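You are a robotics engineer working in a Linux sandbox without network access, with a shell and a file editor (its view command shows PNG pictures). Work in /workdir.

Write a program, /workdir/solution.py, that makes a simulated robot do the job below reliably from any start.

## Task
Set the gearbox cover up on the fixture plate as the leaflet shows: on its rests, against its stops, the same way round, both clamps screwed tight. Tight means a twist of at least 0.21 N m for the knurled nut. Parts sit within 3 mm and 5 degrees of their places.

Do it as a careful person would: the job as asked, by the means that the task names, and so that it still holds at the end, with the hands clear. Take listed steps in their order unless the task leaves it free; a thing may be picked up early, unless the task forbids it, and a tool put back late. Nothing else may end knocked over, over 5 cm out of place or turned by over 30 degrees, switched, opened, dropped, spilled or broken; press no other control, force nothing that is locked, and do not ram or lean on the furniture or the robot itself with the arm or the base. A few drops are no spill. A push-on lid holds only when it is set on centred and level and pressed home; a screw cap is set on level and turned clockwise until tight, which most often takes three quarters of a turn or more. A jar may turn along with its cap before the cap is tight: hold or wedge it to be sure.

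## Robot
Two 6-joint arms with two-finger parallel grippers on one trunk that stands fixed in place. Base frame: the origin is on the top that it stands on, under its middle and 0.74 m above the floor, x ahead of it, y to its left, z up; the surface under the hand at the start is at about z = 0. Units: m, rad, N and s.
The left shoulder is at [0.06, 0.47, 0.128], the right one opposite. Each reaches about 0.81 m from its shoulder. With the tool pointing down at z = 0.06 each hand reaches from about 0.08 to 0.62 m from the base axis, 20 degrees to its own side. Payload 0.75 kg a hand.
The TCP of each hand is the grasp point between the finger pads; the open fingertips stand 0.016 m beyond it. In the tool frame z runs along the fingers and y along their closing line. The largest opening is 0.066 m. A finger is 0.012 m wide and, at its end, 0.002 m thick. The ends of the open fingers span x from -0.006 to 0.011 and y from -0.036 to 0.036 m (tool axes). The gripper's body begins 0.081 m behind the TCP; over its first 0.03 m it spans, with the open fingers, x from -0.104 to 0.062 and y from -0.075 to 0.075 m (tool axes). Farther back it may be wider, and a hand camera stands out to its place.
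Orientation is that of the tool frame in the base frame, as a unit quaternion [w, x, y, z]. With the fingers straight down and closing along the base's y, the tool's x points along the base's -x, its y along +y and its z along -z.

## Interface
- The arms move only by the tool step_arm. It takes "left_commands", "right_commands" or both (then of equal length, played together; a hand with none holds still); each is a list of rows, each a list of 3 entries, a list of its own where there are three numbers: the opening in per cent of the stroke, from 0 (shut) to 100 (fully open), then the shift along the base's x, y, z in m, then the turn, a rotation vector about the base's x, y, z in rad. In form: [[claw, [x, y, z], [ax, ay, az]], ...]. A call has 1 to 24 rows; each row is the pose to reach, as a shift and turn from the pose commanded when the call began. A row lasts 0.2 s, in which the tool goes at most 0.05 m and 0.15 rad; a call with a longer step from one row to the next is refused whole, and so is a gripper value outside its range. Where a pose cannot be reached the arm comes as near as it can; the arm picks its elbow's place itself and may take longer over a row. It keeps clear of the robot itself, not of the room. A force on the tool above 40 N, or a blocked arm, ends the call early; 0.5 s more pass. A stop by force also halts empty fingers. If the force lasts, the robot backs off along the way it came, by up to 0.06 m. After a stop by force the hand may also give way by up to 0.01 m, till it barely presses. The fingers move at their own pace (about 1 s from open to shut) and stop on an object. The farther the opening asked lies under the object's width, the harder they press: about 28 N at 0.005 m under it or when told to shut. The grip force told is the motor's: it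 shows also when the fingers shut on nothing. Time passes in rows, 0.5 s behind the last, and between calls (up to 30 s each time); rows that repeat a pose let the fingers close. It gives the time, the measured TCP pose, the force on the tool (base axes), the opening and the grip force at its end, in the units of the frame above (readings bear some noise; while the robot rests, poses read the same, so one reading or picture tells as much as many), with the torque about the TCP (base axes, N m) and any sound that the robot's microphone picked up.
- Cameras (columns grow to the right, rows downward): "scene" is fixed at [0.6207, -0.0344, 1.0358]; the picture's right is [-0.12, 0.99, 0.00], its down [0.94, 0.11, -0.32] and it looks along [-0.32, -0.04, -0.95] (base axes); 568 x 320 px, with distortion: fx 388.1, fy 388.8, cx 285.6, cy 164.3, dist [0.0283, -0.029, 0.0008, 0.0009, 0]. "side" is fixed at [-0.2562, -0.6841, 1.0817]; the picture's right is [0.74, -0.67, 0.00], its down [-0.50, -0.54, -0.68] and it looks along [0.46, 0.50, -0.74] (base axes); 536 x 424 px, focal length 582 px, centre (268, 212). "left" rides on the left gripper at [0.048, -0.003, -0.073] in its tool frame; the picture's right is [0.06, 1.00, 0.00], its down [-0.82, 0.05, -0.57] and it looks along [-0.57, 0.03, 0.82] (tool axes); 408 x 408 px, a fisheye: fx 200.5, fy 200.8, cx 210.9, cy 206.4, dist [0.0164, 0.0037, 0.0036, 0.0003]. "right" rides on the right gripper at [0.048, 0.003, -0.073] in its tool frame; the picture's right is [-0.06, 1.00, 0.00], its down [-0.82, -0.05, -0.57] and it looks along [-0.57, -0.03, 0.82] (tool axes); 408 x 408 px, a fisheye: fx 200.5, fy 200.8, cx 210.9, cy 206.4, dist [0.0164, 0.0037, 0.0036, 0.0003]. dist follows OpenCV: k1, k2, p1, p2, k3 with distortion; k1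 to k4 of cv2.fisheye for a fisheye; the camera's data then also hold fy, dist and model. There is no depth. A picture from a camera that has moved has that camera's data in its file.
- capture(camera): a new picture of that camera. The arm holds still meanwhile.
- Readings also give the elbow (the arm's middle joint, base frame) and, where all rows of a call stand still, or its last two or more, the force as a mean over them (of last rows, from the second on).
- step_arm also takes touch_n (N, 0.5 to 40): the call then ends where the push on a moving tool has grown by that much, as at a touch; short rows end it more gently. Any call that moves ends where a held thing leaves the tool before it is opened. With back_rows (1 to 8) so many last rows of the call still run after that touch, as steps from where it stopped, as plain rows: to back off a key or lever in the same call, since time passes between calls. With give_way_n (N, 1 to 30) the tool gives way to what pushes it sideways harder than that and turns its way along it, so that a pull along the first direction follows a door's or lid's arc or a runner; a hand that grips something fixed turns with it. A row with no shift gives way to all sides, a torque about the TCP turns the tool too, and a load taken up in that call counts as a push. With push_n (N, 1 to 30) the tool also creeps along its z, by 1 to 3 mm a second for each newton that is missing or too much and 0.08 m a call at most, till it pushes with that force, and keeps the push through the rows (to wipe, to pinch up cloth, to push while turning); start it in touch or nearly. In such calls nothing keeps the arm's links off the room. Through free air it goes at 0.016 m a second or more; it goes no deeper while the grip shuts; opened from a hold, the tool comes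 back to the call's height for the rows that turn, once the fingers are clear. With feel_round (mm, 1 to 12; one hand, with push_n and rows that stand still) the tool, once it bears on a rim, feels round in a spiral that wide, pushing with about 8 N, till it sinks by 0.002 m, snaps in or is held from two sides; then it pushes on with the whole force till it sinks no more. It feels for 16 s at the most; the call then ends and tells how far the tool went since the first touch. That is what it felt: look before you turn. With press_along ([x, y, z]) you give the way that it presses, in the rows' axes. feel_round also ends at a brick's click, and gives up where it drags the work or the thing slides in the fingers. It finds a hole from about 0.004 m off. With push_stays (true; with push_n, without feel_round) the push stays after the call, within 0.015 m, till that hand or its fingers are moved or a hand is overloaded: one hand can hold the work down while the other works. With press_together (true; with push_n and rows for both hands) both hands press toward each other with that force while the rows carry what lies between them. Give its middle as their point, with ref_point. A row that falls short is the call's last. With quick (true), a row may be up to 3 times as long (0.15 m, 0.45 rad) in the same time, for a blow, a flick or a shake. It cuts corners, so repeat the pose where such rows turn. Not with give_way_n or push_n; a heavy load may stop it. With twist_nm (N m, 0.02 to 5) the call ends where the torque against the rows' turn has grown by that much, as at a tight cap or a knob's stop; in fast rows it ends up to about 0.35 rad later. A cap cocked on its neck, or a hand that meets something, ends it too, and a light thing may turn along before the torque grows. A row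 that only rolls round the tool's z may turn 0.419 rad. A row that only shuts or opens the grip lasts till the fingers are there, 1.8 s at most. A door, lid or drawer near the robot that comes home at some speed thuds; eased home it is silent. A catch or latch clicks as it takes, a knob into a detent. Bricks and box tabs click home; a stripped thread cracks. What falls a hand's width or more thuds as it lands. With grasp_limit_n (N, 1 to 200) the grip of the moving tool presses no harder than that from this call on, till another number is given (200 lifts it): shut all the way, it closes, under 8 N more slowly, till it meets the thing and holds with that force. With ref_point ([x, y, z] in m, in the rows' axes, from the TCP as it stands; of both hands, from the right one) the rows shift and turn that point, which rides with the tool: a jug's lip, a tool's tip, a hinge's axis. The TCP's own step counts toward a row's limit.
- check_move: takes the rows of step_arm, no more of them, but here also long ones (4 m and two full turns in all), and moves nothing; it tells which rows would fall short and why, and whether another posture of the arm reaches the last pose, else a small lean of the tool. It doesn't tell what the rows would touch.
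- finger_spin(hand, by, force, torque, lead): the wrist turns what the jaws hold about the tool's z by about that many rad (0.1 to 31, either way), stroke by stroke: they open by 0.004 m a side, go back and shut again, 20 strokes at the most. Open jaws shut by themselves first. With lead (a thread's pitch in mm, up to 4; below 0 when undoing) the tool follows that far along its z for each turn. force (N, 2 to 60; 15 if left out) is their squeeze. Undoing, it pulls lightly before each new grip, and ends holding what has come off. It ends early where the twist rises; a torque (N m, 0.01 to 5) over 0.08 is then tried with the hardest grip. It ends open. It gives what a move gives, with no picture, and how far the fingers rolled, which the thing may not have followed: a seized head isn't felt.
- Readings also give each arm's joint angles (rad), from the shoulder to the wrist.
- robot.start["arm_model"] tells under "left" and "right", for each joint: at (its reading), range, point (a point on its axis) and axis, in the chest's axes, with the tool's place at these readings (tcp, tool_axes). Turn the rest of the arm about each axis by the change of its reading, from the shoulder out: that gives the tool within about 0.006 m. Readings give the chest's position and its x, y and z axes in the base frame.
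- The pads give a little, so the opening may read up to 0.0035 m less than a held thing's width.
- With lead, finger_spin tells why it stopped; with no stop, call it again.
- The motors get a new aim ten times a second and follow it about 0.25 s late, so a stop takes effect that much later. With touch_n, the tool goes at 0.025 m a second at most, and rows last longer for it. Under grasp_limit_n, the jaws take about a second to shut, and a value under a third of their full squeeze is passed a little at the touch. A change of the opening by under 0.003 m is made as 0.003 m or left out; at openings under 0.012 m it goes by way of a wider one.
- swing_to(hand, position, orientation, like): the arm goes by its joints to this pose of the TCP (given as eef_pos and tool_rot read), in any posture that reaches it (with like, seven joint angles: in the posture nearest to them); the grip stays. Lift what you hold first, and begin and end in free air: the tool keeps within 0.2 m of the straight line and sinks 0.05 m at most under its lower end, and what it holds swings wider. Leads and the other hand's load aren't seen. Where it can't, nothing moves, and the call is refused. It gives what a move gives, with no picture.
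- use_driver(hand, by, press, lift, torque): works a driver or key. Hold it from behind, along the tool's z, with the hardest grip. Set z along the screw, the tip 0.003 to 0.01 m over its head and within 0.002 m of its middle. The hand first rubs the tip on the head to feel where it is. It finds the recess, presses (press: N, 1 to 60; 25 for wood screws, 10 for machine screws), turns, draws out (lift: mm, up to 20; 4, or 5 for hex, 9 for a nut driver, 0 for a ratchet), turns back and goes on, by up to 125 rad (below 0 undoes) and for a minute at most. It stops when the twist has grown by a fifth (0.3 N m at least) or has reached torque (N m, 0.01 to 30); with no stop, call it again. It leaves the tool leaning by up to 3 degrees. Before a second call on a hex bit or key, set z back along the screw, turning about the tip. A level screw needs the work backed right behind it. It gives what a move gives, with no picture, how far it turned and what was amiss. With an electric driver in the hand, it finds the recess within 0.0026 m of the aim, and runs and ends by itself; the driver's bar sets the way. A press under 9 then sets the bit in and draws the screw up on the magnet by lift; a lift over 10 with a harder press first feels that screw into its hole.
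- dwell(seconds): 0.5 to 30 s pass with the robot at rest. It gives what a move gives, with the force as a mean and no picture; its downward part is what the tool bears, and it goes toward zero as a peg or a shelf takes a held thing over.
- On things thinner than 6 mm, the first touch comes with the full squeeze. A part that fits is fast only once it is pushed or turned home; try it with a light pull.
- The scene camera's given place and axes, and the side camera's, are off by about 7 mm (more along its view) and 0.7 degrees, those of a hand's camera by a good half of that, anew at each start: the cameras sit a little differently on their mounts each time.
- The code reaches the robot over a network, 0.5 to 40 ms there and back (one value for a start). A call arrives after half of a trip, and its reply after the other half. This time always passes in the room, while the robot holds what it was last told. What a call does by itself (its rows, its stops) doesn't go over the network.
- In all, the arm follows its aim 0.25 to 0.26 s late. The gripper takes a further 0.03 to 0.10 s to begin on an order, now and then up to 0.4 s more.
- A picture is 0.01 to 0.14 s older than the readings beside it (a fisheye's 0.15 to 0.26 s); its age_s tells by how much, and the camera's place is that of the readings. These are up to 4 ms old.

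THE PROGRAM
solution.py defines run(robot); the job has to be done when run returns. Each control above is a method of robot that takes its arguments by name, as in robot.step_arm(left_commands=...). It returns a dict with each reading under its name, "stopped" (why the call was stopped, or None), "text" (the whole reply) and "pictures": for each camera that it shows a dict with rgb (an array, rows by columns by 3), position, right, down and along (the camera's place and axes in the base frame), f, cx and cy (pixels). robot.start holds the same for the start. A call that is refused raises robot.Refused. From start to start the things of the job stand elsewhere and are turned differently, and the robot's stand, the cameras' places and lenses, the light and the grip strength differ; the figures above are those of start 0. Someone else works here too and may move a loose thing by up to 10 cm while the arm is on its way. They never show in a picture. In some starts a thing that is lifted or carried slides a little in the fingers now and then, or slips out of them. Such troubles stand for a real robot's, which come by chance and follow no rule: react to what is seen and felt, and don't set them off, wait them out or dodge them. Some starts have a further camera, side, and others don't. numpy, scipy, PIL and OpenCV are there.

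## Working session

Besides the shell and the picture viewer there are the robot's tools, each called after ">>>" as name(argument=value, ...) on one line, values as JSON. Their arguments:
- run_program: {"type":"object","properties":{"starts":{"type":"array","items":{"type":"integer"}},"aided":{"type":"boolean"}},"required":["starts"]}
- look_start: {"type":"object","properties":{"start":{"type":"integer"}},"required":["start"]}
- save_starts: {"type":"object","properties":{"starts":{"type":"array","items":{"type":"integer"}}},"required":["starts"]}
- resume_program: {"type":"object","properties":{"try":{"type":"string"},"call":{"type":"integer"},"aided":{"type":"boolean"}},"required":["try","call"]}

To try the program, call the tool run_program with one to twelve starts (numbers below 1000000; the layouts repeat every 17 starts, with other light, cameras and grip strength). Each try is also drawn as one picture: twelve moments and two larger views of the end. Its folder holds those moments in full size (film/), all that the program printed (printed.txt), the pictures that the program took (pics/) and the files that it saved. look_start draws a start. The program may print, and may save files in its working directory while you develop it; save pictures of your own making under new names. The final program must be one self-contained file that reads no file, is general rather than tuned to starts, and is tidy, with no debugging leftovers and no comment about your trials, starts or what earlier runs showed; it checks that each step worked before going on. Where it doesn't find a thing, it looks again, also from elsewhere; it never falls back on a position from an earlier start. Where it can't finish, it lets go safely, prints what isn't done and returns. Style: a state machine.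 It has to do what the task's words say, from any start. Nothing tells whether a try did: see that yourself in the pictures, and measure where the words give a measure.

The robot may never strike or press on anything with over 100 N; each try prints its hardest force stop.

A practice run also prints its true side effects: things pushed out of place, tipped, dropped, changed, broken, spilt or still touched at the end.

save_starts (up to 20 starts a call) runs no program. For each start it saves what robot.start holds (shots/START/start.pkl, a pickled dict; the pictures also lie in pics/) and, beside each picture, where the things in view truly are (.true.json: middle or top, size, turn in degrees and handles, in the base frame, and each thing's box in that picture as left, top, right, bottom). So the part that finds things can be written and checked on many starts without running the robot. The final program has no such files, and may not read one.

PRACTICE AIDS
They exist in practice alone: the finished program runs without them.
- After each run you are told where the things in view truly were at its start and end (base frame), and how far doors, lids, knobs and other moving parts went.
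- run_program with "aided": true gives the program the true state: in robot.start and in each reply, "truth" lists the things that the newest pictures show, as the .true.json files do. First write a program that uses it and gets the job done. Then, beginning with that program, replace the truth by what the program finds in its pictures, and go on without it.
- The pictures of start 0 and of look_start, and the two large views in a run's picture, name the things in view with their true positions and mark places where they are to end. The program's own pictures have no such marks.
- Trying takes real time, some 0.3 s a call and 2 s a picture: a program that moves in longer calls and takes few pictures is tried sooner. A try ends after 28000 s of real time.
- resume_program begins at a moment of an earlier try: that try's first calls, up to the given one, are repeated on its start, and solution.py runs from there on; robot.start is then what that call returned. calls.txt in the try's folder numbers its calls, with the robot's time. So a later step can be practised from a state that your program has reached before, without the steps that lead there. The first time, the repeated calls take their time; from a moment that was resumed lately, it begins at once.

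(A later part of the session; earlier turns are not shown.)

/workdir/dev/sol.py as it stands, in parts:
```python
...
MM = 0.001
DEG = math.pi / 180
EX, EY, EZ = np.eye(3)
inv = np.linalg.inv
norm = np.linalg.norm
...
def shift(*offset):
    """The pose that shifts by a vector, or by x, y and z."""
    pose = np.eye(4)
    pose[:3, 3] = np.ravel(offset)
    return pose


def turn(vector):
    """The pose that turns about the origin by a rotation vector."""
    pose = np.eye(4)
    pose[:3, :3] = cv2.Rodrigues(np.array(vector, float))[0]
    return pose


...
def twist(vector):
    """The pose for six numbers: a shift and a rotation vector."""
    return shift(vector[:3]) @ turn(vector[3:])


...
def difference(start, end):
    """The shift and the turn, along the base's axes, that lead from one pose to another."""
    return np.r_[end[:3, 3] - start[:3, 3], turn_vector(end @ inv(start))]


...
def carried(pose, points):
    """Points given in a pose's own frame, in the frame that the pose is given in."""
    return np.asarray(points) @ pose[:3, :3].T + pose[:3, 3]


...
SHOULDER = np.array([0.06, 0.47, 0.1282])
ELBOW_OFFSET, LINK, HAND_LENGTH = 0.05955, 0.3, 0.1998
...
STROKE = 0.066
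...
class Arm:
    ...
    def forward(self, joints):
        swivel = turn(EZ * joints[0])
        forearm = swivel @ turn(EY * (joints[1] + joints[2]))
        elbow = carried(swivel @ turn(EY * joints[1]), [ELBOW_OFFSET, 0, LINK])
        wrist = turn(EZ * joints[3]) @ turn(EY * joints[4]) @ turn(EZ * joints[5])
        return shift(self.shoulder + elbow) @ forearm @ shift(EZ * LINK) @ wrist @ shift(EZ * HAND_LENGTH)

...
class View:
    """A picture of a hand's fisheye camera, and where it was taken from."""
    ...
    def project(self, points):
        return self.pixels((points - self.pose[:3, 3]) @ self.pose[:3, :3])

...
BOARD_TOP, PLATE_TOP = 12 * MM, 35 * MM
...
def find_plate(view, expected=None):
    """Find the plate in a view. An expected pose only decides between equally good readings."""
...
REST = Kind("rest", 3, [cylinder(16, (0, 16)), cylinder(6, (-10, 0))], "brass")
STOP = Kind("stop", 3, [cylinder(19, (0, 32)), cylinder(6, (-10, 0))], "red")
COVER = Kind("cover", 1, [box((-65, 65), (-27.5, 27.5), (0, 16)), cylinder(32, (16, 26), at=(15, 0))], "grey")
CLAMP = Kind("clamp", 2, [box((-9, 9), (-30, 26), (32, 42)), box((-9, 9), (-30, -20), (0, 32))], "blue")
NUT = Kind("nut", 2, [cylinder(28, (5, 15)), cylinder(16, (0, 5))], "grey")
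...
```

>>> run_program(starts=[1,2,3,4,5,6,7,8,9,10,11,12], aided=true)

```text
start 1: the program ran to its end; ended at 310 s after 138 calls; force stops 0; side effects: none; picture: runs/007_start1/film.png
truly, at the start (base frame, m): fixture plate middle [0.342, -0.04, 0.054], turned -90.0 degrees; rest button middle [0.378, 0.213, 0.02], turned -22.0 degrees; rest button middle [0.327, 0.19, 0.026], turned -90.0 degrees; rest button middle [0.327, 0.16, 0.025], turned -76.0 degrees; stop post middle [0.457, -0.033, 0.033], turned 34.0 degrees; stop post middle [0.342, 0.233, 0.033], turned 41.0 degrees; stop post middle [0.404, 0.307, 0.033], turned 70.0 degrees; cast gearbox cover middle [0.472, 0.19, 0.025], turned 93.0 degrees; heel clamp middle [0.43, -0.23, 0.041], turned -90.0 degrees; heel clamp middle [0.43, -0.31, 0.041], turned -90.0 degrees; knurled nut middle [0.322, -0.32, 0.02], turned -11.0 degrees; knurled nut middle [0.392, -0.379, 0.02], turned -27.0 degrees; measuring fixture kit board middle [0.372, -0.04, 0.012], turned -90.0 degrees; red banana plug middle [0.252, 0.345, 0.006], turned -90.0 degrees; red banana plug middle [0.252, 0.385, 0.006], turned -90.0 degrees; red test lead middle [0.406, 0.365, 0.003]
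truly, at the end (base frame, m): fixture plate middle [0.342, -0.04, 0.054], turned -90.0 degrees; rest button middle [0.378, 0.213, 0.02], turned -22.0 degrees; rest button middle [0.327, 0.19, 0.026], turned -90.0 degrees; rest button middle [0.327, 0.16, 0.025], turned -76.0 degrees; stop post middle [0.457, -0.033, 0.033], turned 34.0 degrees; stop post middle [0.342, 0.233, 0.033], turned 41.0 degrees; stop post middle [0.404, 0.307, 0.033], turned 70.0 degrees; cast gearbox cover middle [0.472, 0.19, 0.025], turned 93.0 degrees; heel clamp middle [0.43, -0.23, 0.041], turned -90.0 degrees; heel clamp middle [0.43, -0.31, 0.041], turned -90.0 degrees; knurled nut middle [0.322, -0.32, 0.02], turned -11.0 degrees; knurled nut middle [0.392, -0.379, 0.02], turned -27.0 degrees; red banana plug middle [0.252, 0.345, 0.006], turned -90.0 degrees; red banana plug middle [0.252, 0.385, 0.006], turned -90.0 degrees; black banana plug middle [0.252, -0.425, 0.006], turned -90.0 degrees; yellow banana plug middle [0.252, 0.43, 0.006], turned -90.0 degrees
cal 16 max 1.1 rms 0.76 plate err [0.9, -0.3, 0.0, 0.0, 0.0, -0.8] t 88.2
done 55 310.0 [[ -1.  -4.   5.  -1.   1.   6.]
 [ -3. -37. -15.  -1.  -4.  -5.]] [[  3.  -1.   1.   1.   3.   4.]
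 [  0. -28. -13.  -2.  -6.  -4.]]

start 2: the program ran to its end; ended at 304 s after 134 calls; force stops 0; side effects: none; picture: runs/007_start2/film.png
truly, at the start (base frame, m): fixture plate middle [0.292, -0.09, 0.054], turned -90.0 degrees; rest button middle [0.31, 0.208, 0.02], turned 66.0 degrees; rest button middle [0.294, 0.243, 0.025], turned 81.0 degrees; rest button middle [0.373, 0.253, 0.025], turned 48.0 degrees; stop post middle [0.43, -0.048, 0.033], turned 140.0 degrees; stop post middle [0.449, 0.24, 0.033], turned -163.0 degrees; stop post middle [0.515, 0.199, 0.009], turned 90.0 degrees; cast gearbox cover middle [0.422, 0.14, 0.025], turned 93.0 degrees; heel clamp middle [0.38, -0.28, 0.041], turned -90.0 degrees; heel clamp middle [0.38, -0.36, 0.041], turned -90.0 degrees; knurled nut middle [0.291, -0.397, 0.02], turned 130.0 degrees; knurled nut middle [0.359, -0.456, 0.013], turned 32.0 degrees; measuring fixture kit board middle [0.322, -0.09, 0.012], turned -90.0 degrees; clamp holder middle [0.382, -0.32, 0.036], turned -90.0 degrees; leaflet middle [0.589, -0.05, 0.133], turned -90.0 degrees; red banana plug middle [0.202, 0.295, 0.006], turned -90.0 degrees
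truly, at the end (base frame, m): fixture plate middle [0.292, -0.09, 0.054], turned -90.0 degrees; rest button middle [0.31, 0.208, 0.02], turned 66.0 degrees; rest button middle [0.294, 0.243, 0.025], turned 81.0 degrees; rest button middle [0.373, 0.253, 0.025], turned 48.0 degrees; stop post middle [0.43, -0.048, 0.033], turned 140.0 degrees; stop post middle [0.449, 0.24, 0.033], turned -163.0 degrees; stop post middle [0.515, 0.199, 0.009], turned 90.0 degrees; cast gearbox cover middle [0.422, 0.14, 0.025], turned 93.0 degrees; heel clamp middle [0.38, -0.28, 0.041], turned -90.0 degrees; heel clamp middle [0.38, -0.36, 0.041], turned -90.0 degrees; knurled nut middle [0.291, -0.397, 0.02], turned 130.0 degrees; knurled nut middle [0.359, -0.456, 0.013], turned 32.0 degrees; yellow banana plug middle [0.202, 0.38, 0.006], turned -90.0 degrees; red banana plug middle [0.202, 0.335, 0.006], turned -90.0 degrees; red banana plug middle [0.202, 0.295, 0.006], turned -90.0 degrees; clamp holder middle [0.382, -0.32, 0.036], turned -90.0 degrees
cal 16 max 1.1 rms 0.56 plate err [-3.4, 0.6, 0.0, 0.0, 0.0, 0.0] t 87.8
done 55 304.3 [[ -3.  -8.   6.   1.   1.   4.]
 [ -1. -40. -14.  -2.  -5.  -8.]] [[  3.  -2.   1.   2.   2.   4.]
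 [  2. -21. -15.   1.  -0.  -6.]]

start 3: the program ran to its end; ended at 347 s after 149 calls; force stops 0; side effects: none; picture: runs/007_start3/film.png
truly, at the start (base frame, m): fixture plate middle [0.292, -0.09, 0.054], turned -90.0 degrees; rest button middle [0.243, 0.211, 0.02], turned -110.0 degrees; rest button middle [0.268, 0.05, 0.02], turned -23.0 degrees; rest button middle [0.476, 0.215, 0.025], turned 165.0 degrees; stop post middle [0.328, 0.101, 0.021], turned 154.0 degrees; stop post middle [0.389, 0.285, 0.012], turned -14.0 degrees; stop post middle [0.305, 0.188, 0.033], turned 38.0 degrees; cast gearbox cover middle [0.422, 0.14, 0.025], turned 93.0 degrees; heel clamp middle [0.38, -0.28, 0.041], turned -90.0 degrees; heel clamp middle [0.38, -0.36, 0.041], turned -90.0 degrees; knurled nut middle [0.272, -0.245, 0.02], turned 22.0 degrees; knurled nut middle [0.363, -0.454, 0.013], turned -2.0 degrees; measuring fixture kit board middle [0.322, -0.09, 0.012], turned -90.0 degrees; clamp holder middle [0.382, -0.32, 0.036], turned -90.0 degrees; leaflet middle [0.589, -0.05, 0.133], turned -90.0 degrees; red test lead middle [0.356, 0.315, 0.003]
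truly, at the end (base frame, m): fixture plate middle [0.292, -0.09, 0.054], turned -90.0 degrees; rest button middle [0.243, 0.211, 0.02], turned -110.0 degrees; rest button middle [0.268, 0.05, 0.02], turned -23.0 degrees; rest button middle [0.476, 0.215, 0.025], turned 165.0 degrees; stop post middle [0.328, 0.101, 0.021], turned 154.0 degrees; stop post middle [0.389, 0.285, 0.012], turned -14.0 degrees; stop post middle [0.305, 0.188, 0.033], turned 38.0 degrees; cast gearbox cover middle [0.422, 0.14, 0.025], turned 93.0 degrees; heel clamp middle [0.38, -0.28, 0.041], turned -90.0 degrees; heel clamp middle [0.38, -0.36, 0.041], turned -90.0 degrees; knurled nut middle [0.272, -0.245, 0.02], turned 22.0 degrees; knurled nut middle [0.363, -0.454, 0.013], turned -2.0 degrees; yellow banana plug middle [0.202, 0.38, 0.006], turned -90.0 degrees; red banana plug middle [0.202, 0.335, 0.006], turned -90.0 degrees; yellow banana plug middle [0.202, 0.42, 0.006], turned -90.0 degrees; red banana plug middle [0.202, 0.295, 0.006], turned -90.0 degrees
cal 16 max 1.1 rms 0.76 plate err [-0.2, 4.1, 0.0, 0.0, 0.0, 0.8] t 87.8
done 58 346.9 [[  7.  -5.  -0.  -0.   1.   4.]
 [ -1. -39. -11.  -0.  -3.  -1.]] [[  3.   1.   1.   3.   0.   4.]
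 [ -1. -25. -13.   1.  -4.  -0.]]

start 4: the program ran to its end; ended at 329 s after 150 calls; force stops 0; side effects: none; picture: runs/007_start4/film.png
truly, at the start (base frame, m): fixture plate middle [0.394, -0.042, 0.054], turned -73.0 degrees; rest button middle [0.35, 0.239, 0.025], turned -103.0 degrees; rest button middle [0.433, 0.292, 0.025], turned -87.0 degrees; rest button middle [0.308, 0.217, 0.02], turned -159.0 degrees; stop post middle [0.362, 0.138, 0.033], turned -84.0 degrees; stop post middle [0.47, 0.309, 0.033], turned -139.0 degrees; stop post middle [0.525, 0.246, 0.033], turned -96.0 degrees; cast gearbox cover middle [0.472, 0.19, 0.025], turned 93.0 degrees; heel clamp middle [0.43, -0.23, 0.041], turned -90.0 degrees; heel clamp middle [0.43, -0.31, 0.041], turned -90.0 degrees; knurled nut middle [0.322, -0.23, 0.02], turned -90.0 degrees; knurled nut middle [0.351, -0.317, 0.02], turned 147.0 degrees; measuring fixture kit board middle [0.372, -0.04, 0.012], turned -90.0 degrees; clamp holder middle [0.432, -0.27, 0.036], turned -90.0 degrees; red banana plug middle [0.252, 0.345, 0.006], turned -90.0 degrees; leaflet middle [0.645, -0.048, 0.133], turned -90.0 degrees
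truly, at the end (base frame, m): fixture plate middle [0.394, -0.042, 0.054], turned -73.0 degrees; rest button middle [0.35, 0.239, 0.025], turned -103.0 degrees; rest button middle [0.384, 0.288, 0.025], turned -91.0 degrees; rest button middle [0.308, 0.217, 0.02], turned -159.0 degrees; stop post middle [0.362, 0.138, 0.033], turned -84.0 degrees; stop post middle [0.47, 0.309, 0.033], turned -139.0 degrees; stop post middle [0.525, 0.246, 0.033], turned -96.0 degrees; cast gearbox cover middle [0.472, 0.19, 0.025], turned 93.0 degrees; heel clamp middle [0.43, -0.23, 0.041], turned -90.0 degrees; heel clamp middle [0.43, -0.31, 0.041], turned -90.0 degrees; knurled nut middle [0.322, -0.23, 0.02], turned -90.0 degrees; knurled nut middle [0.351, -0.317, 0.02], turned 147.0 degrees; red banana plug middle [0.252, 0.345, 0.006], turned -90.0 degrees; red banana plug middle [0.252, 0.385, 0.006], turned -90.0 degrees; black banana plug middle [0.252, -0.425, 0.006], turned -90.0 degrees; yellow banana plug middle [0.252, 0.43, 0.006], turned -90.0 degrees
cal 16 max 0.7 rms 0.47 plate err [-4.6, 7.8, 0.0, 0.0, 0.0, 0.9] t 86.7
done 58 328.5 [[  2. -10.  -2.   2.   5.   2.]
 [ -3. -39. -13.  -0.  -2.  -2.]] [[ -1.  -5.   1.   2.   4.   2.]
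 [ -3. -25. -12.   1.  -2.  -6.]]

start 5: the program ran to its end; ended at 313 s after 143 calls; force stops 0; side effects: none; picture: runs/007_start5/film.png
truly, at the start (base frame, m): fixture plate middle [0.374, -0.04, 0.054], turned -14.0 degrees; rest button middle [0.412, 0.211, 0.025], turned -161.0 degrees; rest button middle [0.359, 0.187, 0.025], turned -78.0 degrees; rest button middle [0.327, 0.245, 0.026], turned -90.0 degrees; stop post middle [0.363, 0.121, 0.021], turned -112.0 degrees; stop post middle [0.456, 0.301, 0.033], turned 75.0 degrees; stop post middle [0.402, 0.295, 0.033], turned -37.0 degrees; cast gearbox cover middle [0.472, 0.19, 0.025], turned 93.0 degrees; heel clamp middle [0.43, -0.23, 0.041], turned -90.0 degrees; heel clamp middle [0.43, -0.31, 0.041], turned -90.0 degrees; knurled nut middle [0.509, -0.349, 0.02], turned 139.0 degrees; knurled nut middle [0.349, -0.342, 0.02], turned -107.0 degrees; measuring fixture kit board middle [0.372, -0.04, 0.012], turned -90.0 degrees; clamp holder middle [0.432, -0.27, 0.036], turned -90.0 degrees; red banana plug middle [0.252, 0.345, 0.006], turned -90.0 degrees; red banana plug middle [0.252, 0.385, 0.006], turned -90.0 degrees
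truly, at the end (base frame, m): fixture plate middle [0.374, -0.04, 0.054], turned -14.0 degrees; rest button middle [0.412, 0.211, 0.025], turned -161.0 degrees; rest button middle [0.359, 0.187, 0.025], turned -78.0 degrees; rest button middle [0.327, 0.245, 0.026], turned -90.0 degrees; stop post middle [0.363, 0.121, 0.021], turned -112.0 degrees; stop post middle [0.456, 0.301, 0.033], turned 75.0 degrees; stop post middle [0.402, 0.295, 0.033], turned -37.0 degrees; cast gearbox cover middle [0.472, 0.19, 0.025], turned 93.0 degrees; heel clamp middle [0.43, -0.23, 0.041], turned -90.0 degrees; heel clamp middle [0.43, -0.31, 0.041], turned -90.0 degrees; knurled nut middle [0.509, -0.349, 0.02], turned 139.0 degrees; knurled nut middle [0.349, -0.342, 0.02], turned -107.0 degrees; red banana plug middle [0.252, 0.345, 0.006], turned -90.0 degrees; red banana plug middle [0.252, 0.385, 0.006], turned -90.0 degrees; black banana plug middle [0.252, -0.425, 0.006], turned -90.0 degrees; yellow banana plug middle [0.252, 0.43, 0.006], turned -90.0 degrees
cal 16 max 1.1 rms 0.59 plate err [3.1, 1.5, 0.0, 0.0, 0.0, 0.6] t 84.7
done 58 312.6 [[  2.  -2.  -1.  -1.   5.   5.]
 [ -3. -35. -16.  -2.   1.  -2.]] [[  4.  -1.   2.   1.   3.   7.]
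 [ -3. -28. -12.  -1.  -4.  -3.]]

start 6: the program ran to its end; ended at 333 s after 149 calls; force stops 0; side effects: none; picture: runs/007_start6/film.png
truly, at the start (base frame, m): fixture plate middle [0.375, -0.067, 0.054], turned -23.0 degrees; rest button middle [0.375, 0.164, 0.02], turned 157.0 degrees; rest button middle [0.385, 0.248, 0.025], turned 117.0 degrees; rest button middle [0.47, 0.252, 0.025], turned -160.0 degrees; stop post middle [0.363, 0.076, 0.021], turned -41.0 degrees; stop post middle [0.427, 0.241, 0.033], turned -100.0 degrees; stop post middle [0.351, 0.227, 0.021], turned 145.0 degrees; cast gearbox cover middle [0.472, 0.14, 0.025], turned 93.0 degrees; heel clamp middle [0.43, -0.28, 0.041], turned -90.0 degrees; heel clamp middle [0.43, -0.36, 0.041], turned -90.0 degrees; knurled nut middle [0.322, -0.28, 0.02], turned -90.0 degrees; knurled nut middle [0.353, -0.344, 0.02], turned 156.0 degrees; measuring fixture kit board middle [0.372, -0.09, 0.012], turned -90.0 degrees; red banana plug middle [0.252, 0.295, 0.006], turned -90.0 degrees; red test lead middle [0.406, 0.315, 0.003]; red banana plug middle [0.252, 0.335, 0.006], turned -90.0 degrees
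truly, at the end (base frame, m): fixture plate middle [0.375, -0.067, 0.054], turned -23.0 degrees; rest button middle [0.365, 0.135, 0.02], turned 161.0 degrees; rest button middle [0.385, 0.248, 0.025], turned 117.0 degrees; rest button middle [0.47, 0.252, 0.025], turned -160.0 degrees; stop post middle [0.363, 0.076, 0.021], turned -41.0 degrees; stop post middle [0.427, 0.241, 0.033], turned -100.0 degrees; stop post middle [0.351, 0.227, 0.021], turned 145.0 degrees; cast gearbox cover middle [0.472, 0.14, 0.025], turned 93.0 degrees; heel clamp middle [0.43, -0.28, 0.041], turned -90.0 degrees; heel clamp middle [0.43, -0.36, 0.041], turned -90.0 degrees; knurled nut middle [0.322, -0.28, 0.02], turned -90.0 degrees; knurled nut middle [0.353, -0.344, 0.02], turned 156.0 degrees; red banana plug middle [0.252, 0.335, 0.006], turned -90.0 degrees; yellow banana plug middle [0.252, 0.38, 0.006], turned -90.0 degrees; red banana plug middle [0.252, 0.295, 0.006], turned -90.0 degrees; yellow banana plug middle [0.252, 0.42, 0.006], turned -90.0 degrees
cal 16 max 1.7 rms 0.96 plate err [7.7, 5.8, 0.0, 0.0, 0.0, 1.7] t 90.1
done 58 332.7 [[  1. -10.  -0.   0.  -0.   2.]
 [ -4. -33.  -8.  -1.  -5.  -6.]] [[  2.  -0.  -0.   1.   3.   3.]
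 [ -2. -24. -14.  -0.  -0.  -6.]]

start 7: the program ran to its end; ended at 339 s after 148 calls; force stops 0; side effects: none; picture: runs/007_start7/film.png
truly, at the start (base frame, m): fixture plate middle [0.336, -0.098, 0.054], turned -2.0 degrees; rest button middle [0.304, 0.18, 0.025], turned 178.0 degrees; rest button middle [0.277, 0.14, 0.026], turned -90.0 degrees; rest button middle [0.37, 0.235, 0.025], turned 48.0 degrees; stop post middle [0.334, 0.022, 0.033], turned 61.0 degrees; stop post middle [0.41, 0.252, 0.033], turned 25.0 degrees; stop post middle [0.309, 0.213, 0.033], turned 105.0 degrees; cast gearbox cover middle [0.422, 0.14, 0.025], turned 93.0 degrees; heel clamp middle [0.38, -0.28, 0.041], turned -90.0 degrees; heel clamp middle [0.38, -0.36, 0.041], turned -90.0 degrees; knurled nut middle [0.381, -0.425, 0.02], turned 8.0 degrees; knurled nut middle [0.466, -0.351, 0.02], turned 97.0 degrees; measuring fixture kit board middle [0.322, -0.09, 0.012], turned -90.0 degrees; clamp holder middle [0.382, -0.32, 0.036], turned -90.0 degrees; red test lead middle [0.356, 0.315, 0.003]; red banana plug middle [0.202, 0.295, 0.006], turned -90.0 degrees
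truly, at the end (base frame, m): fixture plate middle [0.336, -0.098, 0.054], turned -2.0 degrees; rest button middle [0.304, 0.18, 0.025], turned 178.0 degrees; rest button middle [0.277, 0.14, 0.026], turned -90.0 degrees; rest button middle [0.37, 0.235, 0.025], turned 48.0 degrees; stop post middle [0.334, 0.022, 0.033], turned 61.0 degrees; stop post middle [0.41, 0.252, 0.033], turned 25.0 degrees; stop post middle [0.309, 0.213, 0.033], turned 105.0 degrees; cast gearbox cover middle [0.422, 0.14, 0.025], turned 93.0 degrees; heel clamp middle [0.38, -0.28, 0.041], turned -90.0 degrees; heel clamp middle [0.38, -0.36, 0.041], turned -90.0 degrees; knurled nut middle [0.381, -0.425, 0.02], turned 8.0 degrees; knurled nut middle [0.466, -0.351, 0.02], turned 97.0 degrees; yellow banana plug middle [0.202, 0.38, 0.006], turned -90.0 degrees; red banana plug middle [0.202, 0.335, 0.006], turned -90.0 degrees; yellow banana plug middle [0.202, 0.42, 0.006], turned -90.0 degrees; red banana plug middle [0.202, 0.295, 0.006], turned -90.0 degrees
cal 16 max 0.8 rms 0.56 plate err [-2.9, -1.3, 0.0, 0.0, 0.0, -0.8] t 90.7
done 58 339.1 [[  1.  -6.   1.   1.   3.   6.]
 [ -2. -35. -13.  -1.  -1.  -7.]] [[  4.  -2.   2.  -1.   4.   4.]
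 [ -1. -33. -13.  -0.  -2.  -0.]]

start 8: the program ran to its end; ended at 312 s after 143 calls; force stops 0; side effects: none; picture: runs/007_start8/film.png
truly, at the start (base frame, m): fixture plate middle [0.342, -0.04, 0.054], turned -90.0 degrees; rest button middle [0.37, 0.185, 0.025], turned -76.0 degrees; rest button middle [0.343, 0.233, 0.025], turned -68.0 degrees; rest button middle [0.459, 0.299, 0.025], turned -159.0 degrees; stop post middle [0.479, 0.077, 0.033], turned -36.0 degrees; stop post middle [0.398, 0.28, 0.033], turned 103.0 degrees; stop post middle [0.333, 0.17, 0.033], turned 23.0 degrees; cast gearbox cover middle [0.472, 0.19, 0.025], turned 93.0 degrees; heel clamp middle [0.43, -0.23, 0.041], turned -90.0 degrees; heel clamp middle [0.43, -0.31, 0.041], turned -90.0 degrees; knurled nut middle [0.351, -0.264, 0.02], turned 149.0 degrees; knurled nut middle [0.406, -0.4, 0.012], turned -65.0 degrees; measuring fixture kit board middle [0.372, -0.04, 0.012], turned -90.0 degrees; clamp holder middle [0.432, -0.27, 0.036], turned -90.0 degrees; red banana plug middle [0.252, 0.345, 0.006], turned -90.0 degrees; red test lead middle [0.406, 0.365, 0.003]
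truly, at the end (base frame, m): fixture plate middle [0.342, -0.04, 0.054], turned -90.0 degrees; rest button middle [0.37, 0.185, 0.025], turned -76.0 degrees; rest button middle [0.343, 0.233, 0.025], turned -68.0 degrees; rest button middle [0.459, 0.299, 0.025], turned -159.0 degrees; stop post middle [0.479, 0.077, 0.033], turned -36.0 degrees; stop post middle [0.398, 0.28, 0.033], turned 103.0 degrees; stop post middle [0.333, 0.17, 0.033], turned 23.0 degrees; cast gearbox cover middle [0.472, 0.19, 0.025], turned 93.0 degrees; heel clamp middle [0.43, -0.23, 0.041], turned -90.0 degrees; heel clamp middle [0.43, -0.31, 0.041], turned -90.0 degrees; knurled nut middle [0.351, -0.264, 0.02], turned 149.0 degrees; knurled nut middle [0.406, -0.4, 0.012], turned -65.0 degrees; red banana plug middle [0.252, 0.345, 0.006], turned -90.0 degrees; red banana plug middle [0.252, 0.385, 0.006], turned -90.0 degrees; black banana plug middle [0.252, -0.425, 0.006], turned -90.0 degrees; yellow banana plug middle [0.252, 0.43, 0.006], turned -90.0 degrees
cal 16 max 0.9 rms 0.54 plate err [3.0, 1.3, 0.0, 0.0, 0.0, 0.5] t 90.9
done 58 312.4 [[ -2.  -6.   4.   0.   0.   5.]
 [ -2. -39. -11.  -2.  -6.  -7.]] [[  7.  -2.  -1.   0.   2.   6.]
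 [ -2. -27. -11.   1.  -1.  -5.]]

start 9: the program ran to its end; ended at 276 s after 128 calls; force stops 0; side effects: none; picture: runs/007_start9/film.png
truly, at the start (base frame, m): fixture plate middle [0.342, -0.04, 0.054], turned -90.0 degrees; rest button middle [0.334, 0.158, 0.02], turned -163.0 degrees; rest button middle [0.476, 0.283, 0.025], turned -48.0 degrees; rest button middle [0.604, 0.251, 0.008], turned -122.0 degrees; stop post middle [0.477, -0.061, 0.033], turned -21.0 degrees; stop post middle [0.322, 0.223, 0.033], turned 75.0 degrees; stop post middle [0.433, 0.321, 0.021], turned -156.0 degrees; cast gearbox cover middle [0.472, 0.19, 0.025], turned 93.0 degrees; heel clamp middle [0.43, -0.23, 0.041], turned -90.0 degrees; heel clamp middle [0.43, -0.31, 0.041], turned -90.0 degrees; knurled nut middle [0.391, -0.399, 0.013], turned 89.0 degrees; knurled nut middle [0.356, -0.307, 0.02], turned -42.0 degrees; measuring fixture kit board middle [0.372, -0.04, 0.012], turned -90.0 degrees; clamp holder middle [0.432, -0.27, 0.036], turned -90.0 degrees; red banana plug middle [0.252, 0.345, 0.006], turned -90.0 degrees; red test lead middle [0.406, 0.365, 0.003]
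truly, at the end (base frame, m): fixture plate middle [0.342, -0.04, 0.054], turned -90.0 degrees; rest button middle [0.334, 0.158, 0.02], turned -163.0 degrees; rest button middle [0.476, 0.283, 0.025], turned -48.0 degrees; rest button middle [0.604, 0.251, 0.008], turned -122.0 degrees; stop post middle [0.477, -0.061, 0.033], turned -21.0 degrees; stop post middle [0.322, 0.223, 0.033], turned 75.0 degrees; stop post middle [0.433, 0.321, 0.021], turned -156.0 degrees; cast gearbox cover middle [0.443, 0.198, 0.025], turned 93.0 degrees; heel clamp middle [0.43, -0.23, 0.041], turned -90.0 degrees; heel clamp middle [0.43, -0.31, 0.041], turned -90.0 degrees; knurled nut middle [0.391, -0.399, 0.013], turned 89.0 degrees; knurled nut middle [0.356, -0.307, 0.02], turned -42.0 degrees; red banana plug middle [0.252, 0.345, 0.006], turned -90.0 degrees; red banana plug middle [0.252, 0.385, 0.006], turned -90.0 degrees; black banana plug middle [0.252, -0.425, 0.006], turned -90.0 degrees; yellow banana plug middle [0.252, 0.43, 0.006], turned -90.0 degrees
cal 16 max 0.8 rms 0.53 plate err [1.8, 2.4, 0.0, 0.0, 0.0, 0.4] t 84.1
done 52 275.9 [[  5.  -4.   3.  -1.   4.   4.]
 [ -2. -38. -15.   1.  -2.   1.]] [[  1.   1.  -2.   1.   4.   6.]
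 [ -1. -26. -16.   1.  -1.  -2.]]

start 10: the program ran to its end; ended at 329 s after 145 calls; force stops 0; side effects: none; picture: runs/007_start10/film.png
truly, at the start (base frame, m): fixture plate middle [0.342, -0.09, 0.054], turned -90.0 degrees; rest button middle [0.405, 0.207, 0.025], turned -116.0 degrees; rest button middle [0.363, 0.162, 0.025], turned -72.0 degrees; rest button middle [0.384, 0.269, 0.013], turned 164.0 degrees; stop post middle [0.497, -0.076, 0.033], turned 44.0 degrees; stop post middle [0.322, 0.216, 0.033], turned -121.0 degrees; stop post middle [0.484, 0.245, 0.033], turned 143.0 degrees; cast gearbox cover middle [0.472, 0.14, 0.025], turned 93.0 degrees; heel clamp middle [0.43, -0.28, 0.041], turned -90.0 degrees; heel clamp middle [0.43, -0.36, 0.041], turned -90.0 degrees; knurled nut middle [0.45, -0.449, 0.013], turned 121.0 degrees; knurled nut middle [0.363, -0.455, 0.013], turned -5.0 degrees; measuring fixture kit board middle [0.372, -0.09, 0.012], turned -90.0 degrees; clamp holder middle [0.432, -0.32, 0.036], turned -90.0 degrees; red banana plug middle [0.252, 0.295, 0.006], turned -90.0 degrees; leaflet middle [0.644, -0.034, 0.133], turned -90.0 degrees
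truly, at the end (base frame, m): fixture plate middle [0.342, -0.09, 0.054], turned -90.0 degrees; rest button middle [0.405, 0.207, 0.025], turned -116.0 degrees; rest button middle [0.363, 0.162, 0.025], turned -72.0 degrees; rest button middle [0.384, 0.269, 0.013], turned 164.0 degrees; stop post middle [0.497, -0.076, 0.033], turned 44.0 degrees; stop post middle [0.322, 0.216, 0.033], turned -121.0 degrees; stop post middle [0.484, 0.245, 0.033], turned 143.0 degrees; cast gearbox cover middle [0.495, 0.087, 0.025], turned 93.0 degrees; heel clamp middle [0.43, -0.28, 0.041], turned -90.0 degrees; heel clamp middle [0.43, -0.36, 0.041], turned -90.0 degrees; knurled nut middle [0.45, -0.449, 0.013], turned 121.0 degrees; knurled nut middle [0.363, -0.455, 0.013], turned -5.0 degrees; yellow banana plug middle [0.252, 0.38, 0.006], turned -90.0 degrees; red banana plug middle [0.252, 0.335, 0.006], turned -90.0 degrees; yellow banana plug middle [0.252, 0.42, 0.006], turned -90.0 degrees; red banana plug middle [0.252, 0.295, 0.006], turned -90.0 degrees
cal 16 max 0.9 rms 0.47 plate err [-2.2, 2.4, 0.0, 0.0, 0.0, 0.2] t 92.6
done 55 329.3 [[  3. -11.   2.  -1.  -2.   5.]
 [ -2. -38.  -8.  -2.  -0.  -2.]] [[  1.   2.   2.   2.   5.   2.]
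 [ -2. -28. -14.   1.  -3.   0.]]

start 11: the program ran to its end; ended at 326 s after 143 calls; force stops 0; side effects: none; picture: runs/007_start11/film.png
truly, at the start (base frame, m): fixture plate middle [0.292, -0.09, 0.054], turned -90.0 degrees; rest button middle [0.291, 0.231, 0.025], turned 27.0 degrees; rest button middle [0.308, 0.157, 0.025], turned 111.0 degrees; rest button middle [0.375, 0.313, 0.013], turned -177.0 degrees; stop post middle [0.283, -0.239, 0.033], turned 31.0 degrees; stop post middle [0.409, 0.248, 0.033], turned 97.0 degrees; stop post middle [0.317, 0.195, 0.033], turned 3.0 degrees; cast gearbox cover middle [0.422, 0.14, 0.025], turned 93.0 degrees; heel clamp middle [0.38, -0.28, 0.041], turned -90.0 degrees; heel clamp middle [0.38, -0.36, 0.041], turned -90.0 degrees; knurled nut middle [0.297, -0.39, 0.02], turned -30.0 degrees; knurled nut middle [0.401, -0.414, 0.02], turned -93.0 degrees; measuring fixture kit board middle [0.322, -0.09, 0.012], turned -90.0 degrees; clamp holder middle [0.382, -0.32, 0.036], turned -90.0 degrees; red test lead middle [0.356, 0.315, 0.003]; red banana plug middle [0.202, 0.295, 0.006], turned -90.0 degrees
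truly, at the end (base frame, m): fixture plate middle [0.292, -0.09, 0.054], turned -90.0 degrees; rest button middle [0.291, 0.231, 0.025], turned 27.0 degrees; rest button middle [0.308, 0.157, 0.025], turned 111.0 degrees; rest button middle [0.375, 0.313, 0.013], turned -177.0 degrees; stop post middle [0.283, -0.239, 0.033], turned 31.0 degrees; stop post middle [0.409, 0.248, 0.033], turned 97.0 degrees; stop post middle [0.317, 0.195, 0.033], turned 3.0 degrees; cast gearbox cover middle [0.422, 0.14, 0.025], turned 93.0 degrees; heel clamp middle [0.38, -0.28, 0.041], turned -90.0 degrees; heel clamp middle [0.38, -0.36, 0.041], turned -90.0 degrees; knurled nut middle [0.297, -0.39, 0.02], turned -30.0 degrees; knurled nut middle [0.401, -0.414, 0.02], turned -93.0 degrees; yellow banana plug middle [0.202, 0.38, 0.006], turned -90.0 degrees; red banana plug middle [0.202, 0.335, 0.006], turned -90.0 degrees; yellow banana plug middle [0.202, 0.42, 0.006], turned -90.0 degrees; red banana plug middle [0.202, 0.295, 0.006], turned -90.0 degrees
cal 16 max 1.2 rms 0.65 plate err [7.4, 2.2, 0.0, 0.0, 0.0, 0.2] t 86.5
done 58 325.7 [[  6.  -4.   1.  -3.   1.   4.]
 [ -0. -37. -11.  -2.  -3.   0.]] [[  1.   3.   0.   2.   2.   2.]
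 [  0. -25. -14.   1.   2.  -2.]]

start 12: the program ran to its end; ended at 328 s after 145 calls; force stops 0; side effects: none; picture: runs/007_start12/film.png
truly, at the start (base frame, m): fixture plate middle [0.342, -0.09, 0.054], turned -90.0 degrees; rest button middle [0.439, 0.272, 0.013], turned -69.0 degrees; rest button middle [0.373, 0.254, 0.025], turned -127.0 degrees; rest button middle [0.593, 0.203, 0.013], turned 83.0 degrees; stop post middle [0.345, 0.129, 0.022], turned -59.0 degrees; stop post middle [0.39, 0.215, 0.033], turned -9.0 degrees; stop post middle [0.335, 0.241, 0.033], turned -124.0 degrees; cast gearbox cover middle [0.472, 0.14, 0.025], turned 93.0 degrees; heel clamp middle [0.43, -0.28, 0.041], turned -90.0 degrees; heel clamp middle [0.43, -0.36, 0.041], turned -90.0 degrees; knurled nut middle [0.321, -0.306, 0.02], turned -95.0 degrees; knurled nut middle [0.504, -0.403, 0.02], turned 83.0 degrees; measuring fixture kit board middle [0.372, -0.09, 0.012], turned -90.0 degrees; red banana plug middle [0.252, 0.295, 0.006], turned -90.0 degrees; red test lead middle [0.406, 0.315, 0.003]; clamp holder middle [0.432, -0.32, 0.036], turned -90.0 degrees
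truly, at the end (base frame, m): fixture plate middle [0.342, -0.09, 0.054], turned -90.0 degrees; rest button middle [0.439, 0.272, 0.013], turned -69.0 degrees; rest button middle [0.373, 0.254, 0.025], turned -127.0 degrees; rest button middle [0.593, 0.203, 0.013], turned 83.0 degrees; stop post middle [0.345, 0.129, 0.022], turned -59.0 degrees; stop post middle [0.39, 0.215, 0.033], turned -9.0 degrees; stop post middle [0.335, 0.241, 0.033], turned -124.0 degrees; cast gearbox cover middle [0.472, 0.14, 0.025], turned 93.0 degrees; heel clamp middle [0.43, -0.28, 0.041], turned -90.0 degrees; heel clamp middle [0.43, -0.36, 0.041], turned -90.0 degrees; knurled nut middle [0.321, -0.306, 0.02], turned -95.0 degrees; knurled nut middle [0.504, -0.403, 0.02], turned 83.0 degrees; yellow banana plug middle [0.252, 0.38, 0.006], turned -90.0 degrees; red banana plug middle [0.252, 0.335, 0.006], turned -90.0 degrees; yellow banana plug middle [0.252, 0.42, 0.006], turned -90.0 degrees; red banana plug middle [0.252, 0.295, 0.006], turned -90.0 degrees
cal 16 max 0.9 rms 0.54 plate err [-3.3, -5.0, 0.0, 0.0, 0.0, -0.7] t 85.2
done 55 328.0 [[ -0.  -9.  -1.  -0.   1.   5.]
 [ -3. -31.  -8.  -1.  -3.  -6.]] [[  2.  -6.   6.   1.  -0.   3.]
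 [ -2. -29. -12.   0.  -3.  -3.]]
```

```bash
cd /workdir/dev; cat > ld.py <<'E'
from sol import *
import pickle,glob,time,os
np.set_printoptions(precision=2,suppress=True,linewidth=170)
NAMES={'rest button':REST,'stop post':STOP,'cast gearbox cover':COVER,'heel clamp':CLAMP,'knurled nut':NUT}
def mmd(d): return np.round(np.asarray(d)*([1e3]*3+[1/DEG]*3),1).tolist()
def mm(d): return np.round(np.asarray(d)*1e3,1).tolist()
class FA(Arm):
    width=0
    def __init__(s,name,nominal,offset,mount,width=STROKE):
        s.name=name;s.side=1 if name=='left' else -1;s.shoulder=SHOULDER*[1,s.side,1];s.nominal_mount=nominal;s.offset=offset;s.mount=mount;s.width=width
def entries(run):
    out=[]
    with open(f'/workdir/runs/{run}/views.pkl','rb') as f:
        while True:
            try: out.append(pickle.load(f))
            except EOFError: break
    return out
def mkview(e,cal=None):
    o,m=(e['offset'],e['mount']) if cal is None else cal[e['arm']]
    a=FA(e['arm'],e['nominal'],o,m,e['width'])
    v=View(dict(e['pic'],rgb=cv2.imdecode(np.frombuffer(e['png'],np.uint8),1)),a);v.truth=e['truth'];v.tag=e['tag'];v.arm=a
    return v
def cal(run): return pickle.load(open(f'/workdir/runs/{run}/cal.pkl','rb'))
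def true_plate(T):
    t=[t for t in T if t['name']=='fixture plate'][0]
    return shift(*t['centre'][:2],PLATE_TOP)@turn(EZ*t['yaw']*DEG)
def runs(*pats): return [os.path.basename(r) for p in pats for r in sorted(glob.glob(f'/workdir/runs/{p}_start*'),key=lambda r:int(r.split('start')[1]))]
def show(ims,out,cols=4,scale=1):
    ims=[cv2.resize(np.clip(i,0,255).astype(np.uint8),None,fx=scale,fy=scale,interpolation=cv2.INTER_CUBIC) if scale!=1 else np.clip(i,0,255).astype(np.uint8) for i in ims]
    H=max(i.shape[0] for i in ims);W=max(i.shape[1] for i in ims);S=np.zeros((-(-len(ims)//cols)*H,cols*W,3),np.uint8)
    for k,i in enumerate(ims): S[k//cols*H:k//cols*H+i.shape[0],k%cols*W:k%cols*W+i.shape[1]]=i if i.ndim==3 else i[...,None]
    cv2.imwrite(f'/workdir/v/{out}.png',S[...,::-1])
E
cat > t3.py <<'E'
from ld import *
D={}
for r in runs('006','007'):
    c=cal(r);S=[];n=0;bad=0
    for e in entries(r):
        v=mkview(e,c['cal']);g=find_plate(v,c['plate'])
        if g is None: continue
        d=difference(c['plate'],g.pose)
        if norm(d[:3])>.015: bad+=1;print('  bad',r,e['tag'],mmd(d),len(g.holes));continue
        err=norm(v.project(carried(g.pose,g.holes))-g.pixels,axis=1)
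        S.append(dict(arm=e['arm'],q=v.read_joints,local=inv(v.pose)@g.pose,n=len(g.holes),rms=np.sqrt((err**2).mean()),tag=e['tag'],nominal=e['nominal']))
    D[r]=(true_plate(c['truth']),S);print(r,len(S),bad,'rms px %.2f'%np.median([s['rms'] for s in S]))
pickle.dump(D,open('sight.pkl','wb'))
E
python t3.py
```

```text
006_start0 27 0 rms px 0.18
007_start1 27 0 rms px 0.20
007_start2 25 0 rms px 0.22
007_start3 29 0 rms px 0.19
007_start4 26 0 rms px 0.20
007_start5 22 0 rms px 0.22
  bad 007_start6 close stop 3 [9.8, 24.5, -0.3, -0.3, -0.2, -0.1] 10
007_start6 23 1 rms px 0.21
  bad 007_start7 survey [61.6, -39.6, -3.0, -0.2, -0.2, 90.1] 18
  bad 007_start7 survey [25.3, -0.1, -1.2, 0.5, -0.3, 0.0] 39
007_start7 26 2 rms px 0.23
007_start8 27 0 rms px 0.21
007_start9 24 0 rms px 0.21
007_start10 23 0 rms px 0.21
007_start11 27 0 rms px 0.23
007_start12 26 0 rms px 0.24
```

```bash
cd /workdir/dev; cat > t4.py <<'E'
from ld import *
import sys
D=pickle.load(open('sight.pkl','rb'))
def grav(a,q):
    "unit-ish gravity torques about each joint"
    sw=turn(EZ*q[0]);up=sw@turn(EY*q[1]);fo=sw@turn(EY*(q[1]+q[2]));el=carried(up,[ELBOW_OFFSET,0,LINK]);wr=el+fo[:3,2]*LINK
    w1=fo@turn(EZ*q[3]);w2=w1@turn(EY*q[4]);w3=w2@turn(EZ*q[5])
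    ax=[EZ,sw[:3,1],sw[:3,1],fo[:3,2],w1[:3,1],w2[:3,2]];pt=[0*EZ,0*EZ,el,el,wr,wr]
    ms=[(.8,.6*el,1),(.32,.7*el+.3*wr,2),(.41,.3*el+.7*wr,3),(.12,wr+.03*w2[:3,2],4),(.55,wr+carried(w3,[-.012,0,.1]),5)]
    return np.array([sum(np.cross(c-pt[j],[0,0,-9.81*w])@ax[j] for w,c,k in ms if k>=j) for j in range(6)])
sc=np.array([.7*MM]*3+[.25*DEG]*3)
for r,(W,S) in D.items():
  for h in('left','right'):
    E=[s for s in S if s['arm']==h and s['n']>=20];a=FA(h,E[0]['nominal'],np.zeros(6),None);G=[grav(a,s['q']) for s in E]
    line=f'{r[4:]:8s}{h[0]} {len(E)}'
    for mode in(0,1):
        pr=np.array([1,1,1,3,3,3]+[4]*3+[.5]*3+[.5,.5,2,2]+[.3,.3,.5])*([DEG]*6+[MM]*3+[DEG]*3+[DEG]*4+[MM]*3)
        def res(x):
            v=x*pr;o=[]
            for s,g in zip(E,G):
                q=s['q']+v[:6]
                if mode: q=q+np.r_[0,v[12:16],0]*g
                o.append(difference(shift(v[16:19])@W,a.forward(q)@a.nominal_mount@twist(v[6:12])@s['local']))
            return np.array(o)
        f=least_squares(lambda x:np.r_[(res(x)/sc).ravel(),x],np.zeros(19),loss='soft_l1',f_scale=2);e=res(f.x);v=f.x*pr
        line+=' | %.2f %.2f'%(np.sqrt((e[:,:3]**2).mean())*1e3,np.sqrt((e[:,3:]**2).mean())/DEG)
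        line+=' o'+str((v[:6]/DEG).round(1)) if mode==0 else ' sag'+str((v[12:16]/DEG).round(2))
        if mode==0: line+=' m'+str((v[6:9]/MM).round(0))
    print(line)
E
python t4.py
```

```text
start0  l 7 | 0.27 0.17 o[-0.6 -0.2  0.1  0.9 -1.3  2.8] m[-2.  4. -5.] | 0.25 0.17 sag[ 0.03 -0.03  0.    0.19]
start0  r 9 | 0.37 0.18 o[-0.4  0.  -0.5  0.5  1.2  0.6] m[0. 2. 5.] | 0.29 0.18 sag[-0.05 -0.22 -0.41  0.08]
start1  l 10 | 0.85 0.35 o[-2.3  0.7 -0.9  5.1 -1.4  1.4] m[ 2. -4.  1.] | 0.87 0.34 sag[ 0.03  0.01 -0.5  -0.26]
start1  r 11 | 0.50 0.20 o[-0.6  0.  -0.1  0.9  0.7 -7.4] m[-1. -1. -5.] | 0.44 0.18 sag[ 0.01 -0.06 -0.66  0.38]
start2  l 9 | 0.28 0.17 o[-0.5  0.1 -0.6  1.9  1.5 -1.9] m[-0. -5.  9.] | 0.26 0.15 sag[-0.03 -0.17 -0.64 -0.42]
start2  r 12 | 0.46 0.25 o[ 0.1 -0.2 -0.5 -0.1  0.8 -0.8] m[ 3. -3. 15.] | 0.44 0.25 sag[-0.01 -0.09 -0.4  -0.26]
start3  l 9 | 0.55 0.29 o[ 0.7 -0.4 -0.5 -1.6  1.4 -2. ] m[ 8. -4.  1.] | 0.58 0.27 sag[-0.02 -0.14 -0.19 -0.72]
start3  r 11 | 0.76 0.22 o[-1.5 -0.6  0.5  4.9 -0.8 -0.2] m[ 2. -1. -7.] | 0.48 0.19 sag[ 0.09  0.18 -0.34 -0.89]
start4  l 9 | 1.34 0.29 o[-0.9  1.3 -1.5  5.4  3.6 -4.6] m[-1. -0.  5.] | 0.90 0.31 sag[-0.14 -0.47 -1.59  1.23]
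start4  r 10 | 0.49 0.15 o[-0.1 -0.2  0.1  0.8 -0.3  0.1] m[ 3. -0. -6.] | 0.32 0.14 sag[ 0.05 -0.01 -0.26 -0.6 ]
start5  l 8 | 0.46 0.16 o[-0.4  0.3 -0.5  1.3  0.7 -2.2] m[-1. -3.  1.] | 0.41 0.15 sag[-0.03 -0.1  -0.41  0.72]
start5  r 10 | 0.65 0.27 o[ 1.4 -0.2  0.1 -2.2 -1.6  1.8] m[ 2.  1. -5.] | 0.49 0.25 sag[ 0.06  0.03  0.13 -0.94]
start6  l 8 | 0.56 0.19 o[-1.1  0.2 -0.3  4.1  1.  -1.1] m[-2.  5.  0.] | 0.44 0.20 sag[-0.04 -0.01 -0.29  0.48]
start6  r 9 | 1.25 0.72 o[ 2.3  0.2  0.5 -2.8 -4.5  3.8] m[ 4.  4. -0.] | 1.10 0.59 sag[ 0.24  0.47  0.64 -2.06]
start7  l 8 | 0.42 0.21 o[-2.4  0.7 -1.   6.1 -0.3 -1.6] m[-4. -0.  4.] | 0.38 0.21 sag[-0.03 -0.27 -0.08  0.13]
start7  r 12 | 0.61 0.19 o[-1.  -0.1 -0.1  1.2  1.2 -2.9] m[ 0. -1. -1.] | 0.41 0.18 sag[-0.08 -0.16 -1.19 -0.31]
start8  l 9 | 0.30 0.13 o[ 0.3 -0.1 -0.  -0.   0.8  1.9] m[-6.  4. -4.] | 0.28 0.12 sag[-0.02  0.02 -0.4  -0.19]
start8  r 10 | 0.59 0.21 o[ 0.8 -0.4  0.3 -0.5 -1.7  0.7] m[-5. -2.  4.] | 0.44 0.18 sag[ 0.08  0.11 -0.37 -0.9 ]
start9  l 9 | 0.38 0.16 o[ 1.2 -0.2 -0.  -2.4  1.3  1.5] m[-1.  1.  2.] | 0.34 0.14 sag[-0.02  0.02 -0.71  0.31]
start9  r 11 | 0.80 0.15 o[-0.4 -0.5  0.2  2.7 -1.4  1.7] m[ 3. -1. -0.] | 0.52 0.16 sag[ 0.07  0.22  0.27 -1.02]
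start10 l 8 | 0.47 0.20 o[ 0.5  0.2 -0.3  0.7  2.3  4.6] m[ 0.  1. -4.] | 0.38 0.18 sag[-0.03 -0.19 -0.73  0.34]
start10 r 11 | 0.26 0.11 o[-0.2 -0.  -0.4  0.5  0.5 -0.2] m[0. 3. 1.] | 0.19 0.09 sag[ 0.02 -0.05 -0.51 -0.14]
start11 l 9 | 0.30 0.19 o[ 0.  -0.3  0.  -0.4 -0.4 -2.8] m[-1.  0. -5.] | 0.28 0.18 sag[ 0.03  0.14 -0.35 -0.29]
start11 r 13 | 0.80 0.25 o[-0.3 -0.5  0.6  2.3 -2.3  0.7] m[-4.  3. -2.] | 0.66 0.28 sag[ 0.14 -0.12  0.27  0.02]
start12 l 7 | 0.46 0.15 o[ 0.7 -0.2  0.1 -1.9  0.2  2. ] m[-0. -2.  7.] | 0.38 0.14 sag[ 0.03 -0.02 -0.39 -0.76]
start12 r 10 | 1.00 0.20 o[-0.3  0.6 -0.9 -1.   2.4  2.4] m[-3. -2.  4.] | 0.57 0.21 sag[-0.13 -0.19 -1.41  0.57]
```

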